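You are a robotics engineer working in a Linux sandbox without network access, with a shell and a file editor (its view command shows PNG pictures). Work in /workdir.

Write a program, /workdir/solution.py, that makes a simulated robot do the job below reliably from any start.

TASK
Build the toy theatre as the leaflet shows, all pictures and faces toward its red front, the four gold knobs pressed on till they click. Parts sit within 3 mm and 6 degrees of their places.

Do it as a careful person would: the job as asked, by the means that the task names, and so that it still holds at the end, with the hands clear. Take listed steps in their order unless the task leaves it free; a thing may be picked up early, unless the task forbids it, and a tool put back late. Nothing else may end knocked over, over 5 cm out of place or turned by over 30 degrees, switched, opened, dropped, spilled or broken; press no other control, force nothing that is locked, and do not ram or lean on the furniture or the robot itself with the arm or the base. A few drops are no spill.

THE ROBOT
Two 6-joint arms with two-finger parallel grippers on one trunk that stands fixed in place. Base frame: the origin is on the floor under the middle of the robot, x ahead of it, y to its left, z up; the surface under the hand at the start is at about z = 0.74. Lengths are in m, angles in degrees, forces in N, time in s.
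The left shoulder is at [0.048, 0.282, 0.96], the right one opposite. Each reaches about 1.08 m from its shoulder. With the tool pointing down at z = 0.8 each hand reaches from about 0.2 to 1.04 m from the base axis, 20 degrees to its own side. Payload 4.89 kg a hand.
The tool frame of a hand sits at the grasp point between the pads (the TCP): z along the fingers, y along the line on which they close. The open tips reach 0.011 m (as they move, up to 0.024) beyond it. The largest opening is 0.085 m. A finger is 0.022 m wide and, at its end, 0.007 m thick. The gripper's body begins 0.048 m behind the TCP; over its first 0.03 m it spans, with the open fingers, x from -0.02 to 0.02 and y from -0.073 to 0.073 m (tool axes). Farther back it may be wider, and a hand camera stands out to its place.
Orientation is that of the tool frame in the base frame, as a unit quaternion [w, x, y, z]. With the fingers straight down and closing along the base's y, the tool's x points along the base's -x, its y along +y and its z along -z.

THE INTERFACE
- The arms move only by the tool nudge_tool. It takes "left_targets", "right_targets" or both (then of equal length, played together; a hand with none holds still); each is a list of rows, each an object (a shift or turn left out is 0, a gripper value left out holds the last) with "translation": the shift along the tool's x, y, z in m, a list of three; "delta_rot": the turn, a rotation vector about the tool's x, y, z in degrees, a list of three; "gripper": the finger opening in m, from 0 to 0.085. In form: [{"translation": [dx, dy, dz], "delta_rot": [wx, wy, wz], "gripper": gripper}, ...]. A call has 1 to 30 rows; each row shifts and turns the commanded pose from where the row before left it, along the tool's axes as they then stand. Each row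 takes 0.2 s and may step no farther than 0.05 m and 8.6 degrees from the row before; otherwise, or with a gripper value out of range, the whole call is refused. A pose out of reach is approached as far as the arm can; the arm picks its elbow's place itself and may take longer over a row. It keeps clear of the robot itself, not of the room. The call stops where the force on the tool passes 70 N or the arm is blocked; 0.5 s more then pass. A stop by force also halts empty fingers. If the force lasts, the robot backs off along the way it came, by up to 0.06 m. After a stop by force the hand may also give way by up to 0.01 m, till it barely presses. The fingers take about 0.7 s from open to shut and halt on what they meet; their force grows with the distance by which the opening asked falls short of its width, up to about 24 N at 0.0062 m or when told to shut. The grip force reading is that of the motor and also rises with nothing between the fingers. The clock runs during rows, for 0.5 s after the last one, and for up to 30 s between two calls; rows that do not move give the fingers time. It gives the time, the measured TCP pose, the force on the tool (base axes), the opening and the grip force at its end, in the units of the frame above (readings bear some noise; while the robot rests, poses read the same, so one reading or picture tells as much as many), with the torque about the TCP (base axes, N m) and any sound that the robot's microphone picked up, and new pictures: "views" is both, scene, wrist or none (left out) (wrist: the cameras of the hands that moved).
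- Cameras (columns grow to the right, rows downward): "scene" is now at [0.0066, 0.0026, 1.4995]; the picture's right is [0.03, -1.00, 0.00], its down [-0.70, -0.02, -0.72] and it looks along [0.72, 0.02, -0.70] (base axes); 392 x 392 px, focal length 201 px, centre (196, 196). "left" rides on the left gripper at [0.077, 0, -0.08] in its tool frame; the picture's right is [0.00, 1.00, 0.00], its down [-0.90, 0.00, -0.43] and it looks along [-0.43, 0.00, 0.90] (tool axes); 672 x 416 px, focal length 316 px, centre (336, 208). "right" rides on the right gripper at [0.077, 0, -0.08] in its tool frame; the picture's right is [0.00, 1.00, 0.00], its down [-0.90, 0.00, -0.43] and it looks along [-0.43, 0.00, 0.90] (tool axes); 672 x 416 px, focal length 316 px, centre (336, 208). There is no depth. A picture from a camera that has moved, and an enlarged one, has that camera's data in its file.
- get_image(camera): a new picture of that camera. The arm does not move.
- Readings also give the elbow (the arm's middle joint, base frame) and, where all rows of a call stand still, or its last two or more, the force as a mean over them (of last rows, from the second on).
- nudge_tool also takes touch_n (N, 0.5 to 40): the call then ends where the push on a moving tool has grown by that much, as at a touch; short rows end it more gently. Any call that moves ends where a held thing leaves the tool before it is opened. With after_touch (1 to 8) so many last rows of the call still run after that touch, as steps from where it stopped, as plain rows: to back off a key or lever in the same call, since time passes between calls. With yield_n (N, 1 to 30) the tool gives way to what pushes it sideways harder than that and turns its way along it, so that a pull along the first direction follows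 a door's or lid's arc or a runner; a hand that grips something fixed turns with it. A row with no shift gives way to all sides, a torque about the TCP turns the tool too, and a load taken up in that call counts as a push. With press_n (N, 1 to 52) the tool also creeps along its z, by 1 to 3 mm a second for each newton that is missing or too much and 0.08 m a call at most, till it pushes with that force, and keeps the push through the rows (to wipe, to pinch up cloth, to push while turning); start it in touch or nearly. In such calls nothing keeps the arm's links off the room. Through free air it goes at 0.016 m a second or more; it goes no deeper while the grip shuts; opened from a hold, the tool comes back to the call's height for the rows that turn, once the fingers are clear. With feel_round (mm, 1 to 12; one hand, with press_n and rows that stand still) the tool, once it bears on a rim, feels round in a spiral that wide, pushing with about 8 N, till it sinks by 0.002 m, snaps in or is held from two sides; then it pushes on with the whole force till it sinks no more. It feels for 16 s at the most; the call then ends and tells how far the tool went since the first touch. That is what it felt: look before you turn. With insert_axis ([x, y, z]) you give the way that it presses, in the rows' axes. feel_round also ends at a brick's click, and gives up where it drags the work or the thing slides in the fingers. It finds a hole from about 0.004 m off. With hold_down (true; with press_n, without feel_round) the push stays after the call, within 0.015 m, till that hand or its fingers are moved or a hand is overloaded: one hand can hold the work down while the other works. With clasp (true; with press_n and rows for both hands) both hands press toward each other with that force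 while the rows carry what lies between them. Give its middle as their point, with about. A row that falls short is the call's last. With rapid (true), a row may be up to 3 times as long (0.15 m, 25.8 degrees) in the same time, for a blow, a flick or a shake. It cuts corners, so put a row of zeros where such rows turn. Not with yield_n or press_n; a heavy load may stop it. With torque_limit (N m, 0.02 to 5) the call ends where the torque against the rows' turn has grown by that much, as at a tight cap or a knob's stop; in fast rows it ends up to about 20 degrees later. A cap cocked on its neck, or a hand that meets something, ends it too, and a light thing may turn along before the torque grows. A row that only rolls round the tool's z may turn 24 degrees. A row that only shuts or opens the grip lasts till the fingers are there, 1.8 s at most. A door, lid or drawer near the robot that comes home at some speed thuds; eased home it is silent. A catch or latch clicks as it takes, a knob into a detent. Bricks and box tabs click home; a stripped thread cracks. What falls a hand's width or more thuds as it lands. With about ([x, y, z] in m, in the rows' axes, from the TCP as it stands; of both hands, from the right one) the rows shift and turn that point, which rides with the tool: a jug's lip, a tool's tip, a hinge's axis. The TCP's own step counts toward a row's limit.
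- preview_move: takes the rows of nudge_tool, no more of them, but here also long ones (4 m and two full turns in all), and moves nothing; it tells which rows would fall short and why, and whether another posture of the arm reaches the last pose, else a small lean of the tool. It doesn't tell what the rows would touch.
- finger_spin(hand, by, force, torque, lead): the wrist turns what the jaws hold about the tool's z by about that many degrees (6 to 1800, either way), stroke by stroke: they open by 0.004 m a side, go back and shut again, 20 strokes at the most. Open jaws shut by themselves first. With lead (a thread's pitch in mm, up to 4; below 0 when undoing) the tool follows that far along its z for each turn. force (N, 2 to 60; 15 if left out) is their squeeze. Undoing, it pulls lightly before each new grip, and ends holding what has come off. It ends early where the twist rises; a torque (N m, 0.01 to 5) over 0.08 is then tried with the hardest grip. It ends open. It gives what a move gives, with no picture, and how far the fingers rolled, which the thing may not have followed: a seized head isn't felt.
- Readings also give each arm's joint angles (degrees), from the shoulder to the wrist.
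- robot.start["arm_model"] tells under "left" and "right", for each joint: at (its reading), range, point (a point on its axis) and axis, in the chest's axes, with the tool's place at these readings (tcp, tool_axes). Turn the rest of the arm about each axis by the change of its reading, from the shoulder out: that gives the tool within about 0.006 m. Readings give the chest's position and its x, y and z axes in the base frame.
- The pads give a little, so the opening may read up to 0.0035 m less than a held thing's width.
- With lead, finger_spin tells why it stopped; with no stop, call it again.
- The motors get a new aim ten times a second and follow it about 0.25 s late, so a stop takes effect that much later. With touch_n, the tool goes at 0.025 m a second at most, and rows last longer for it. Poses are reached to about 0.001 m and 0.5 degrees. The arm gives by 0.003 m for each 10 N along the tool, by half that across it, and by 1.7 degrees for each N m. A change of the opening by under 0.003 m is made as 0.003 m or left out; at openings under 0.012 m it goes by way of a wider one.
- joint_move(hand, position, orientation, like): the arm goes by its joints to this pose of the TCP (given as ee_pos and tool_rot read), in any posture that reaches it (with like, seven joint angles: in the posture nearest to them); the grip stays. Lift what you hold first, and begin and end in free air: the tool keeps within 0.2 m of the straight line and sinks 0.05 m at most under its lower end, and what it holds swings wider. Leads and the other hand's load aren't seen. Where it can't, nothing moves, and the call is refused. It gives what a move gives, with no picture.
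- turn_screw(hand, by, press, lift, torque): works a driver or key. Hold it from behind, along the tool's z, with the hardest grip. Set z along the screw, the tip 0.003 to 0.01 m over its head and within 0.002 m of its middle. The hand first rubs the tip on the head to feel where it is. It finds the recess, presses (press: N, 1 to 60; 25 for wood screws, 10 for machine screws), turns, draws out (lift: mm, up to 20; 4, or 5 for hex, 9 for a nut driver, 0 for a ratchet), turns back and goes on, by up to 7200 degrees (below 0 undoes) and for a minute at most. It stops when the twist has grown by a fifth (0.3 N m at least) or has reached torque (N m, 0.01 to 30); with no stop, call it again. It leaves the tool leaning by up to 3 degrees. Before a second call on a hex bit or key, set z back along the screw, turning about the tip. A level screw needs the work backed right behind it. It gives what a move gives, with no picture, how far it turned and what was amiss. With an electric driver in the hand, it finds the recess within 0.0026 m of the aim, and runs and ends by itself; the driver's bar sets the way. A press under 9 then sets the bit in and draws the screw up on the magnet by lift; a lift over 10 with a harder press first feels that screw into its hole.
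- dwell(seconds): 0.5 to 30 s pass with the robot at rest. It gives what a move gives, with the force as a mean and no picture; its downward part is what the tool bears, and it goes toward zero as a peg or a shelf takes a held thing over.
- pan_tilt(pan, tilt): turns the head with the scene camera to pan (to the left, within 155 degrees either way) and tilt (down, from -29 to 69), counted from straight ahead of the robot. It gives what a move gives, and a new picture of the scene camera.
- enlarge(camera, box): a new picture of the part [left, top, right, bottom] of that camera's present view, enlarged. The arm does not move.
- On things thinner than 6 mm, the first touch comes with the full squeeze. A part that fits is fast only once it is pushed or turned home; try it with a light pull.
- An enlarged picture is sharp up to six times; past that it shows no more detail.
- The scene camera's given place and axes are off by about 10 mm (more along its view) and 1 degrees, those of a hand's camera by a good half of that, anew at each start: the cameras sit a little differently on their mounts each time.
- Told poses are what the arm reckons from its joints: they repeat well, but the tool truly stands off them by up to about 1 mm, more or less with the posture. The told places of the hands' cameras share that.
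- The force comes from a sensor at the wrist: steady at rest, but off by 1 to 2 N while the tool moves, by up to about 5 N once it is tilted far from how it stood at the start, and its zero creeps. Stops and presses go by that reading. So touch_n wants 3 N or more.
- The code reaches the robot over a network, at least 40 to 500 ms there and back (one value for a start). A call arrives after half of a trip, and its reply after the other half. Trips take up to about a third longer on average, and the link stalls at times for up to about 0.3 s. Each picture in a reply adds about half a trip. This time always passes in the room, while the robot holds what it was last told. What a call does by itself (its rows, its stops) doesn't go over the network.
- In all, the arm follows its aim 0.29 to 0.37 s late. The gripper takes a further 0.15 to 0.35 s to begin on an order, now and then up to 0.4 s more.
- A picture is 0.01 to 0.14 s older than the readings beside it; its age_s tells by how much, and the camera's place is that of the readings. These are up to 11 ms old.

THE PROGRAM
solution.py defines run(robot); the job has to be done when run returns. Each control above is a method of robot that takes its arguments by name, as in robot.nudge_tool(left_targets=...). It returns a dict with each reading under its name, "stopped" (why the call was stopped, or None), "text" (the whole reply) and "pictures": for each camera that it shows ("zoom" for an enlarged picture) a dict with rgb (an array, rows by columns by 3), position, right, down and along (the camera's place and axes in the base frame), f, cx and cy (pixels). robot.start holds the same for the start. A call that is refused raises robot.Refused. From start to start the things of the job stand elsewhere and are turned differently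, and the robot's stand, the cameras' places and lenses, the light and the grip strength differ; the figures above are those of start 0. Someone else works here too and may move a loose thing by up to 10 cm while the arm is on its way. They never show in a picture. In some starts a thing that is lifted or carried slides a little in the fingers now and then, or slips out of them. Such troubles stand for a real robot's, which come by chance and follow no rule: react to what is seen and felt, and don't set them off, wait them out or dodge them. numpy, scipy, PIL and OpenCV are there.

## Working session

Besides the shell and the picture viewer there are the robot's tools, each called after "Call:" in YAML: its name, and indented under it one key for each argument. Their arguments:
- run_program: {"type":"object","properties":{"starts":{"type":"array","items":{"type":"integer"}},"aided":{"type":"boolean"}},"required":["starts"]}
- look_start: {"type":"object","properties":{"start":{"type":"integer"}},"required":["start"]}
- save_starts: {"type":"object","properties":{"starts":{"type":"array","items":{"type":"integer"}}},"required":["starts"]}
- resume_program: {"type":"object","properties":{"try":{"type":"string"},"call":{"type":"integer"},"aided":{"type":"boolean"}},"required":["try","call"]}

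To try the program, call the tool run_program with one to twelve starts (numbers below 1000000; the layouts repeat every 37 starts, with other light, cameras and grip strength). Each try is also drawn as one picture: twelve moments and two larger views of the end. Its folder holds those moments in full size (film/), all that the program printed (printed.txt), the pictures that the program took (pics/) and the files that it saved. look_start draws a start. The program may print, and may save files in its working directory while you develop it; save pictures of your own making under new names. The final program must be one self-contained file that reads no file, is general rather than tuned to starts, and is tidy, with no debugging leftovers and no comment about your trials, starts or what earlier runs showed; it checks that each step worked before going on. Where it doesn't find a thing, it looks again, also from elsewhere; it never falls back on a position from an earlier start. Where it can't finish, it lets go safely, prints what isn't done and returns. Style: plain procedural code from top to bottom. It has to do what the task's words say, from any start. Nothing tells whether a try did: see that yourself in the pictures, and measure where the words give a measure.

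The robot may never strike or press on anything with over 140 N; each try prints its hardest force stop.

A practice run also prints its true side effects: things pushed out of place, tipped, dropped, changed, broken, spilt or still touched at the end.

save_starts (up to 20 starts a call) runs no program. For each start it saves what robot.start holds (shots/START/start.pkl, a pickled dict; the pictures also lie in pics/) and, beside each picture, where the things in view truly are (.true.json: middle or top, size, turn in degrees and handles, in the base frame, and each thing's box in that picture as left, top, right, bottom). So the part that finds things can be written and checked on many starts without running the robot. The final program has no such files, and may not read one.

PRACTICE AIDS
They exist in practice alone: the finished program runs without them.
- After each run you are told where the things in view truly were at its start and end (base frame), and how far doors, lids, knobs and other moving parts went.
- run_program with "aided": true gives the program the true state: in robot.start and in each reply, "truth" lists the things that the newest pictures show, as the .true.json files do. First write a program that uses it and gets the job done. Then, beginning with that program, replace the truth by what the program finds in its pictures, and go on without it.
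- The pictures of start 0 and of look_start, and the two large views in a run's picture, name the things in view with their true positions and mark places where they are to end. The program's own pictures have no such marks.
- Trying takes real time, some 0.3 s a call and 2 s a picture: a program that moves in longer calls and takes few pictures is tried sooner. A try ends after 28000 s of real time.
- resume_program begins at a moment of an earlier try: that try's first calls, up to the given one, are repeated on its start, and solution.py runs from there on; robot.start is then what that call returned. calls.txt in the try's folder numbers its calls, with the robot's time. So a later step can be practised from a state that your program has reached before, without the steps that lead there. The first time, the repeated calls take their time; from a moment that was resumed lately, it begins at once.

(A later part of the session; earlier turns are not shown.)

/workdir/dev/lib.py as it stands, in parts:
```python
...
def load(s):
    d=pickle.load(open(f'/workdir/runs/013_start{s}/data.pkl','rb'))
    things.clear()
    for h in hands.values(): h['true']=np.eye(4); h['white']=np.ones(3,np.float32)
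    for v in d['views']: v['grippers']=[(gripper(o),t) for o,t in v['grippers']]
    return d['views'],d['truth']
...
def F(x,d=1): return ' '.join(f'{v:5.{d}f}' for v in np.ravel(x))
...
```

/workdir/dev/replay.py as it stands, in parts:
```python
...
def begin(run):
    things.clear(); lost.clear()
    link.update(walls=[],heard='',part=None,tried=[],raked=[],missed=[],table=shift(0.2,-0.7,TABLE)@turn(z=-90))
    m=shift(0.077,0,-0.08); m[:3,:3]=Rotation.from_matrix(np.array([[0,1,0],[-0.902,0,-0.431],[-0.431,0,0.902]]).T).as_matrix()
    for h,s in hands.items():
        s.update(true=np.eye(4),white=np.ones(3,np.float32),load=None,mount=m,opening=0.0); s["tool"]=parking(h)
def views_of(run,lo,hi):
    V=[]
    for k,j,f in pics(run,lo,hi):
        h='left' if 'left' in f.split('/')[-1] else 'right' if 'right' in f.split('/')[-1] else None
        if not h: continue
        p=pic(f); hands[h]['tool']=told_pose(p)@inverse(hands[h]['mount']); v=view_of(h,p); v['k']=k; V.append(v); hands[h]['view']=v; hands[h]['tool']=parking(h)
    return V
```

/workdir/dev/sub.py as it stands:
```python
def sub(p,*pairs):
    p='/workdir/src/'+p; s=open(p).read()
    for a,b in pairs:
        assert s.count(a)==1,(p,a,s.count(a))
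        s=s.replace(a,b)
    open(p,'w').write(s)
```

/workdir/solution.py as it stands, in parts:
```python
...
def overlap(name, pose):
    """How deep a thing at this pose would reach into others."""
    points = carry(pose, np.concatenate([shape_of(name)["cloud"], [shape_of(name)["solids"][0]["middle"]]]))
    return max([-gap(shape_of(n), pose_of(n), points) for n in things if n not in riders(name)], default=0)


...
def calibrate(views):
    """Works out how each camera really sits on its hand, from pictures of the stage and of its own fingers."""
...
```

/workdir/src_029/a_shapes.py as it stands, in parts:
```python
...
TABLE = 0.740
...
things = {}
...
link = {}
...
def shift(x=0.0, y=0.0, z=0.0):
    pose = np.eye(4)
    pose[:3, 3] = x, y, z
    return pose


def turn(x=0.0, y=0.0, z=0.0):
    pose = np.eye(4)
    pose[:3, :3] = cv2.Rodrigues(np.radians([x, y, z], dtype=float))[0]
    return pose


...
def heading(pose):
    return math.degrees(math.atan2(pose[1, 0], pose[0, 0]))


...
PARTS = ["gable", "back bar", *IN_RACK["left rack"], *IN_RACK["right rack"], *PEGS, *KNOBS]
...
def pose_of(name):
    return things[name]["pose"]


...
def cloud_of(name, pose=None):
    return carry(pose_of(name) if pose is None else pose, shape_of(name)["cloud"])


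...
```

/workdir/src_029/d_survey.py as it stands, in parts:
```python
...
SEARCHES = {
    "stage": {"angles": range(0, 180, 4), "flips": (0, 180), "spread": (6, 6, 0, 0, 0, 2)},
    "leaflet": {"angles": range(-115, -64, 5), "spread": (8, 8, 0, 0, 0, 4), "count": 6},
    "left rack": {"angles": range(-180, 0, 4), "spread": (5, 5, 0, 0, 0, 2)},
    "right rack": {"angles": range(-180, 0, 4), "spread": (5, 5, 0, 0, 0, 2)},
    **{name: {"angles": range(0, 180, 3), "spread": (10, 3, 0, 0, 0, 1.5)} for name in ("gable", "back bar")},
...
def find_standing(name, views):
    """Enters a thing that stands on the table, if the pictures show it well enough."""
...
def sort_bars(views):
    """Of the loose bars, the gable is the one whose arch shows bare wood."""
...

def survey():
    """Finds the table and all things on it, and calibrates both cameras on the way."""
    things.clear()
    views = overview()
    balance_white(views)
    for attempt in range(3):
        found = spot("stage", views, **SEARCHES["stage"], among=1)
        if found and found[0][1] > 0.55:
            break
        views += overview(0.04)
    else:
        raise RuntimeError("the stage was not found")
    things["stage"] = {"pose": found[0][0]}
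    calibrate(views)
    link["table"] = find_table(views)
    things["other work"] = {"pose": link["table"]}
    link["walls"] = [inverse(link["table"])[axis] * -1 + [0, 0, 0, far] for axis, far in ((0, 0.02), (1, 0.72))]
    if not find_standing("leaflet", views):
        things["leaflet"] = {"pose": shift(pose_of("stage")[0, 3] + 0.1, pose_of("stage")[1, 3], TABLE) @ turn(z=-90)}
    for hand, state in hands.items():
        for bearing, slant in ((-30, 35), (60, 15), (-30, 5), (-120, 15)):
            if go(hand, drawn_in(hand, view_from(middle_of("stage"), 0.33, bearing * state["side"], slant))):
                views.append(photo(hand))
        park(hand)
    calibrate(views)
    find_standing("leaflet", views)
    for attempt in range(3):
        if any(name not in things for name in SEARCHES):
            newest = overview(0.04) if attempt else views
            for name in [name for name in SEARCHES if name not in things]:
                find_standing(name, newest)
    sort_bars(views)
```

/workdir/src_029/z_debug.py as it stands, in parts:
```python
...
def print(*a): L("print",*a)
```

```bash
cd /workdir; cp solution.py /tmp/solution_029.py; grep -n -A12 "^def overlap" src/*.py | cut -d- -f3- | head -20; grep -n '"leaflet"\|def leaflet' src/*.py; cat /tmp/r27.py; cat dev/replay.py
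```

```text
src/c_vision.py:369:def overlap(name, pose):
    """How deep a thing at this pose would reach into others."""
    points = carry(pose, np.concatenate([shape_of(name)["cloud"], [shape_of(name)["solids"][0]["middle"]]]))
    return max([-gap(shape_of(n), pose_of(n), points) for n in things if n not in riders(name)], default=0)


def spot(name, views, angles=(0,), flips=(0,), count=4, rest=np.eye(4), spread=(3, 3, 0, 0, 0, 1.5), among=5):
    """Where on the table the pictures show such a thing: poses with their likeness, the best first."""
    found, pivot = [], shift(*shape_of(name)["solids"][0]["middle"]) @ inverse(rest)
    for pose in candidates(name, views, rest, angles, count):
        chosen = best_views(name, views, pose, among)
        found += [seek(name, chosen, pose @ pivot @ turn(z=flip) @ inverse(pivot), spread, pivot) for flip in flips]
    found = sorted((f for f in found if overlap(name, f[0]) < 0.003), key=lambda f: -f[1])
src/a_shapes.py:189:    "leaflet": shape([printed((66, 181), (20, 70), WOOD), printed((66, 181), (9, 20), BLUE),
src/d_survey.py:5:    "leaflet": {"angles": range(-115, -64, 5), "spread": (8, 8, 0, 0, 0, 4), "count": 6},
src/d_survey.py:117:    if not find_standing("leaflet", views):
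src/d_survey.py:118:        things["leaflet"] = {"pose": shift(pose_of("stage")[0, 3] + 0.1, pose_of("stage")[1, 3], TABLE) @ turn(z=-90)}
src/d_survey.py:125:    find_standing("leaflet", views)
src/h_search.py:203:                     [(shape_of(n), pose_of(n)) for n in (*BASES, "leaflet") if n in things])[0]
exec(open('/workdir/dev/replay.py').read())
run='029_start27'; begin(run); V=views_of(run,1,75); print([v['k'] for v in V])
sheet([v['image'] for v in V[:6]],2,sc=0.9)
balance_white(V[:6]); f=spot('stage',V[:6],**SEARCHES['stage'],among=1); things['stage']={'pose':f[0][0]}; print('stage',f[0][0][:2,3],f[0][1])
calibrate(V[:6]); link['table']=find_table(V[:6]); print('table',link['table'][:2,3],heading(link['table']))
things['other work']={'pose':link['table']}
calibrate(V[:14]); print(pose_of('stage')[:2,3],heading(pose_of('stage')))
for n in SEARCHES:
    if n=='stage': continue
    f=spot(n,V[:14],**SEARCHES[n]); print(n,[(F(p[:2,3],3),round(heading(p)),round(s,2)) for p,s in f[:3]],find_standing(n,V[:14]))
pickle.dump((dict(things),dict(link),{h:(s['true'],s['white']) for h,s in hands.items()}),open('/tmp/s27.pkl','wb'))
exec(open('/workdir/dev/lib.py').read())
import json
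def pic(f):
    j=json.load(open(f)); j['rgb']=cv2.imread(f[:-5]+'.png')[:,:,::-1].copy(); return j
def begin(run):
    things.clear(); lost.clear()
    link.update(walls=[],heard='',part=None,tried=[],raked=[],missed=[],table=shift(0.2,-0.7,TABLE)@turn(z=-90))
    m=shift(0.077,0,-0.08); m[:3,:3]=Rotation.from_matrix(np.array([[0,1,0],[-0.902,0,-0.431],[-0.431,0,0.902]]).T).as_matrix()
    for h,s in hands.items():
        s.update(true=np.eye(4),white=np.ones(3,np.float32),load=None,mount=m,opening=0.0); s["tool"]=parking(h)
def views_of(run,lo,hi):
    V=[]
    for k,j,f in pics(run,lo,hi):
        h='left' if 'left' in f.split('/')[-1] else 'right' if 'right' in f.split('/')[-1] else None
        if not h: continue
        p=pic(f); hands[h]['tool']=told_pose(p)@inverse(hands[h]['mount']); v=view_of(h,p); v['k']=k; V.append(v); hands[h]['view']=v; hands[h]['tool']=parking(h)
    return V
```

```bash
cd /workdir; python3 - <<'E'
exec(open('/workdir/dev/sub.py').read())
sub('d_survey.py',
('''def survey():
''','''def assume_leaflet():
    """Where the pictures do not show the leaflet, the first free place behind the stage is kept clear for it."""
    places = [shift(pose_of("stage")[0, 3] + behind, pose_of("stage")[1, 3], TABLE) @ turn(z=-90)
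              for behind in np.arange(0.1, 0.6, 0.01)]
    things["leaflet"] = {"pose": next((place for place in places if overlap("leaflet", place) < -0.01), places[-1])}


def survey():
'''),
('''    if not find_standing("leaflet", views):
        things["leaflet"] = {"pose": shift(pose_of("stage")[0, 3] + 0.1, pose_of("stage")[1, 3], TABLE) @ turn(z=-90)}
''','''    leaflet_seen = find_standing("leaflet", views)
    if not leaflet_seen:
        assume_leaflet()
'''),
('''    calibrate(views)
    find_standing("leaflet", views)
''','''    calibrate(views)
    if not leaflet_seen:
        del things["leaflet"]
    find_standing("leaflet", views)
'''),
('''                find_standing(name, newest)
    sort_bars(views)''','''                find_standing(name, newest)
    if "leaflet" not in things:
        assume_leaflet()
    sort_bars(views)'''))
E
python3 build.py final; diff /tmp/solution_029.py solution.py; sed -n 185,194p src/a_shapes.py; grep -n -A8 "^def gap" src/*.py | cut -c1-150; head -30 dev/lib.py
cat > /tmp/t27.py <<'E'
exec(open('/workdir/dev/replay.py').read())
run='029_start27'; begin(run)
T,L,H=pickle.load(open('/tmp/s27.pkl','rb')); things.update(T); link.update(L)
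things.pop('leaflet',None)
for n in things: print(n,F(pose_of(n)[:3,3],3),round(heading(pose_of(n))))
assume_leaflet(); print('leaflet',F(pose_of('leaflet')[:3,3],3)); c=cloud_of('leaflet',pose_of('leaflet')); print(c.min(0),c.max(0))
E
timeout 60 python3 /tmp/t27.py
```

```text
2806 lines
1219a1220,1226
> def assume_leaflet():
>     """Where the pictures do not show the leaflet, the first free place behind the stage is kept clear for it."""
>     places = [shift(pose_of("stage")[0, 3] + behind, pose_of("stage")[1, 3], TABLE) @ turn(z=-90)
>               for behind in np.arange(0.1, 0.6, 0.01)]
>     things["leaflet"] = {"pose": next((place for place in places if overlap("leaflet", place) < -0.01), places[-1])}
> 
> 
1237,1238c1244,1246
<     if not find_standing("leaflet", views):
<         things["leaflet"] = {"pose": shift(pose_of("stage")[0, 3] + 0.1, pose_of("stage")[1, 3], TABLE) @ turn(z=-90)}
---
>     leaflet_seen = find_standing("leaflet", views)
>     if not leaflet_seen:
>         assume_leaflet()
1244a1253,1254
>     if not leaflet_seen:
>         del things["leaflet"]
1250a1261,1262
>     if "leaflet" not in things:
>         assume_leaflet()
                    *[lathe([(2.6, STAGE_TOP), (2.6, STAGE_TOP + PEG)], WOOD, x, y, 12)
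                      for x, y in PEGS.values()]]),
    "left rack": rack(125, IN_RACK["left rack"]),
    "right rack": rack(62.5, IN_RACK["right rack"]),
    "leaflet": shape([printed((66, 181), (20, 70), WOOD), printed((66, 181), (9, 20), BLUE),
                      printed((66, 181), (70, 81), BLUE),
                      solid([(x, y, z) for x in (-210, 210) for y, z in ((0, 0), (150, 265), (195, 0))], GREY)], 0.01),
    "other work": shape([box((-1600, -1120), (0, 400), (0, 30), GREY),
                         box((-1600, -1230), (400, 650), (0, 270), GREY)], 0.03),
    "green doll": shape(doll(GREEN, lathe(arc(9.8, 9.8, 42.5, 10, 80, 4), WOOD, sides=16))),
src/b_arm.py:100:def gap(form, pose, points):
src/b_arm.py-101-    """How far the nearest of the points is from a shape, counted up to 0.03 m."""
src/b_arm.py-102-    points = points[length(points - carry(pose, form["middle"])) < form["radius"] + 0.03]
src/b_arm.py-103-    points = carry(inverse(pose), points)
src/b_arm.py-104-    least = 0.03
src/b_arm.py-105-    for piece in form["solids"]:
src/b_arm.py-106-        near = points[(np.abs(points - piece["middle"]) < np.ptp(piece["corners"], axis=0) / 2 + least).all(1)]
src/b_arm.py-107-        if len(near):
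src/b_arm.py-108-            least = min(least, (near @ piece["planes"][:, :3].T + piece["planes"][:, 3]).max(1).min())
import pickle,sys,time,glob,os
os.environ.setdefault('OMP_NUM_THREADS','1')
for _f in sorted(glob.glob('/workdir/src/[a-y]_*.py')): exec(compile(open(_f).read(),_f,'exec'))
np.set_printoptions(precision=3,suppress=True,linewidth=170)
STARTS=[0,1,2,3,6,7,9,12,13,14,16,18]
def load(s):
    d=pickle.load(open(f'/workdir/runs/013_start{s}/data.pkl','rb'))
    things.clear()
    for h in hands.values(): h['true']=np.eye(4); h['white']=np.ones(3,np.float32)
    for v in d['views']: v['grippers']=[(gripper(o),t) for o,t in v['grippers']]
    return d['views'],d['truth']
PAL=np.array([[160,160,160],[230,170,80],[255,0,0],[255,120,200],[130,0,200],[0,80,255],[0,180,0],[0,0,0]],np.uint8)
def draw(view,names,sc=1,crop=None):
    im=cv2.resize(view['image'],None,fx=sc,fy=sc,interpolation=cv2.INTER_CUBIC); allp=[]
    for n in names:
        sh=template(view,n,pose_of(n),600)
        p=(project(view,carry(pose_of(n),sh['points']))+.5)*sc-.5; allp.append(p)
        for q,w in zip(p,sh['weight']):
            cv2.circle(im,(int(round(q[0]*16)),int(round(q[1]*16))),10 if sc>1 else 4,(0,255,255) if w>.5 else (255,255,0),-1,cv2.LINE_8,4)
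    if crop:
        c=np.concatenate(allp); c=(c.min(0)+c.max(0))/2 if len(c) else np.array([0,0])
        im=cv2.getRectSubPix(im,crop,(float(round(c[0]))+.5*(1-crop[0]%2),float(round(c[1]))+.5*(1-crop[1]%2)))
    return im
def sheet(ims,cols,f='/workdir/pics/m.png',sc=1):
    ims=list(ims); h=max(i.shape[0] for i in ims); w=max(i.shape[1] for i in ims)
    ims=[cv2.copyMakeBorder(i,0,h-i.shape[0],0,w-i.shape[1],0) for i in ims]
    while len(ims)%cols: ims.append(ims[0]*0)
    m=np.vstack([np.hstack(ims[i:i+cols]) for i in range(0,len(ims),cols)])
    if sc!=1: m=cv2.resize(m,None,fx=sc,fy=sc,interpolation=cv2.INTER_AREA)
    cv2.imwrite(f,m[:,:,::-1])
stage 0.805 0.022 0.740 84
other work 0.635 -0.578 0.740 -90
left rack 0.875 0.324 0.740 -88
toadstool 0.770 0.321 0.746 -88
hill 0.835 0.323 0.746 -88
fir 0.904 0.375 0.746 -88
apple tree 0.907 0.275 0.746 -88
backdrop 0.980 0.328 0.746 -88
right rack 0.956 -0.285 0.740 -92
curtain 1 0.997 -0.236 0.746 -92
curtain 2 0.994 -0.336 0.746 -92
post 1 0.918 -0.208 0.746 -92
post 2 0.917 -0.258 0.746 -92
post 3 0.915 -0.308 0.746 -92
post 4 0.913 -0.358 0.746 -92
gable 1.023 -0.031 0.740 83
back bar 0.700 -0.351 0.740 96
green doll 0.780 -0.338 0.740 0
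wizard 1.091 -0.189 0.740 0
queen 0.848 -0.154 0.740 0
knob 1 0.716 0.219 0.740 0
knob 2 0.670 0.239 0.740 0
knob 3 0.692 0.303 0.740 0
knob 4 0.676 0.365 0.740 0
leaflet 1.115 0.022 0.740
[ 1.115 -0.188  0.74 ] [1.31  0.232 1.005]
```

```bash
cd /workdir; cat > /tmp/u.py <<'E'
import sys
exec(open('/workdir/dev/replay.py').read())
run='029_start'+sys.argv[1]; begin(run); V=views_of(run,1,110); rest=iter(V[6:14]); batches=iter([V[:6],V[14:20],V[20:26],V[:6]])
overview=lambda wander=0: list(next(batches))
go=lambda *a,**k: True
photo=lambda *a,**k: next(rest)
park=lambda *a,**k: None
survey()
print(run,'missing',[n for n in [*PARTS,*SEARCHES] if n not in things],'leaflet',F(pose_of('leaflet')[:3,3],3),round(heading(pose_of('leaflet'))),flush=True)
for n in ('gable','wizard'): print(n,F(pose_of(n)[:3,3],3))
E
(timeout 150 python3 /tmp/u.py 27 > /tmp/u27.txt 2>&1 &) ; timeout 150 python3 /tmp/u.py 21 > /tmp/u21.txt 2>&1; sleep 15; tail -5 /tmp/u27.txt /tmp/u21.txt 2>/dev/null || (cat /tmp/u27.txt /tmp/u21.txt)
```

```text
029_start27 missing [] leaflet 1.115 0.022 0.740 -90
gable 1.023 -0.030 0.740
wizard 1.091 -0.189 0.740
029_start21 missing [] leaflet 0.966 -0.015 0.740 -91
gable 0.633 -0.005 0.740
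wizard 0.740 -0.344 0.740
```

```bash
cd /workdir; cat dev/chk.py; ls runs/029_start21 | head; timeout 60 python3 dev/chk.py 029 2>&1 | tail -40
```

```text
"""chk.py < text : offsets of the parts' middles from their places, from the told end truth"""
import sys,re,numpy as np
from scipy.optimize import least_squares
P={'toadstool':[(58,-24)],'hill':[(0,34)],'fir':[(-66,7)],'apple':[(66,7)],'castle':[(0,64)],'curtain':[(-83,-62),(83,-62)],'doll':[(18,-52),(-4,-2),(-40,-35)],'post':[(a,b) for a in(-115,115) for b in(-65,65)],'gable':[(0,-65)],'bar':[(0,65)],'stage':[(0,0)]}
for line in sys.stdin:
    if not line.strip(): continue
    tag,rest=line.split(':',1); T=[(k,np.array([float(x),float(y)])*1000,a) for k,x,y,a in re.findall(r'(\w+) (\S+) ([^\s;]+)(?: ([^\s;]+))?',rest)]
    s=[t for t in T if t[0]=='stage'][0]; x0=np.array([*s[1],float(s[2])])
    def offs(x):
        c,n=np.cos(np.radians(x[2])),np.sin(np.radians(x[2])); R=np.array([[c,n],[-n,c]])
        return [min((R@(t[1]-x[:2])-p for p in P[t[0]]),key=np.linalg.norm) for t in T]
    x=least_squares(lambda x:np.concatenate([o*(3 if t[0]=='stage' else 1) for o,t in zip(offs(x),T) if t[0] in('stage','post','doll','gable','bar')]),x0).x
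    print(tag,' '.join(f"{t[0][:5]} {o[0]:.1f},{o[1]:.1f}" for o,t in zip(offs(x),T) if t[0] in('fir','apple','castle','curtain')),'| rest',max(np.linalg.norm(o) for o,t in zip(offs(x),T) if t[0] not in('fir','apple','castle','curtain')).round(1))
calls.txt
film
film.png
pics
printed.txt
solution.py
```

```bash
cd /workdir; ls runs/029_start21/film | head -40; tail -5 runs/029_start21/printed.txt; ls runs | tail -12; ls runs/029_start21/pics | grep -c true; for s in 20 21 22 23 24 25 26 28 29; do echo "== $s"; cut -c1-140 runs/029_start$s/printed.txt | uniq -c | head -12; done; python3 -m py_compile solution.py && awk 'length>120' solution.py | wc -l; grep -n "open(\|pickle\|truth\|imwrite" solution.py
```

```text
00_0s.png
01_41s.png
02_118s.png
03_169s.png
04_242s.png
05_344s.png
06_527s.png
07_723s.png
08_893s.png
09_1055s.png
10_1304s.png
11_1510s.png
The theatre is built.
ds_10.jpg
ds_11.jpg
ds_12.jpg
ds_13.jpg
ds_14.jpg
ds_15.jpg
ds_16.jpg
ds_17.jpg
ds_18.jpg
ds_19.jpg
ds_20.jpg
ds_21.jpg
0
== 20
      1 Mishap: the right hand lost what it held
      6 Mishap: no hand can get at the post 1 where it lies
      1 Not done: front left post, front right post, back bar, gable, back left knob, back right knob, front left knob, front right knob
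== 21
      1 The theatre is built.
== 22
      1 Mishap: the right hand met something on its way down
      1 The theatre is built.
== 23
      1 The theatre is built.
== 24
      1 Mishap: the right hand met something on its way down
      1 The theatre is built.
== 25
      1 Mishap: the backdrop is not where it was
      1 Mishap: the left hand lost what it held
      1 Mishap: the right hand lost what it held
      1 Mishap: no hand can get at the knob 4 where it lies
      1 Mishap: the knob 4 was not felt
      4 Mishap: no hand can get at the knob 4 where it lies
      1 Not done: back right knob, front left knob, front right knob
== 26
      1 The theatre is built.
== 28
      1 Mishap: the green doll does not sit right
      1 Mishap: the right hand lost what it held
      1 Mishap: the knob 4 is not where it was
      1 The theatre is built.
== 29
      1 The theatre is built.
0
```

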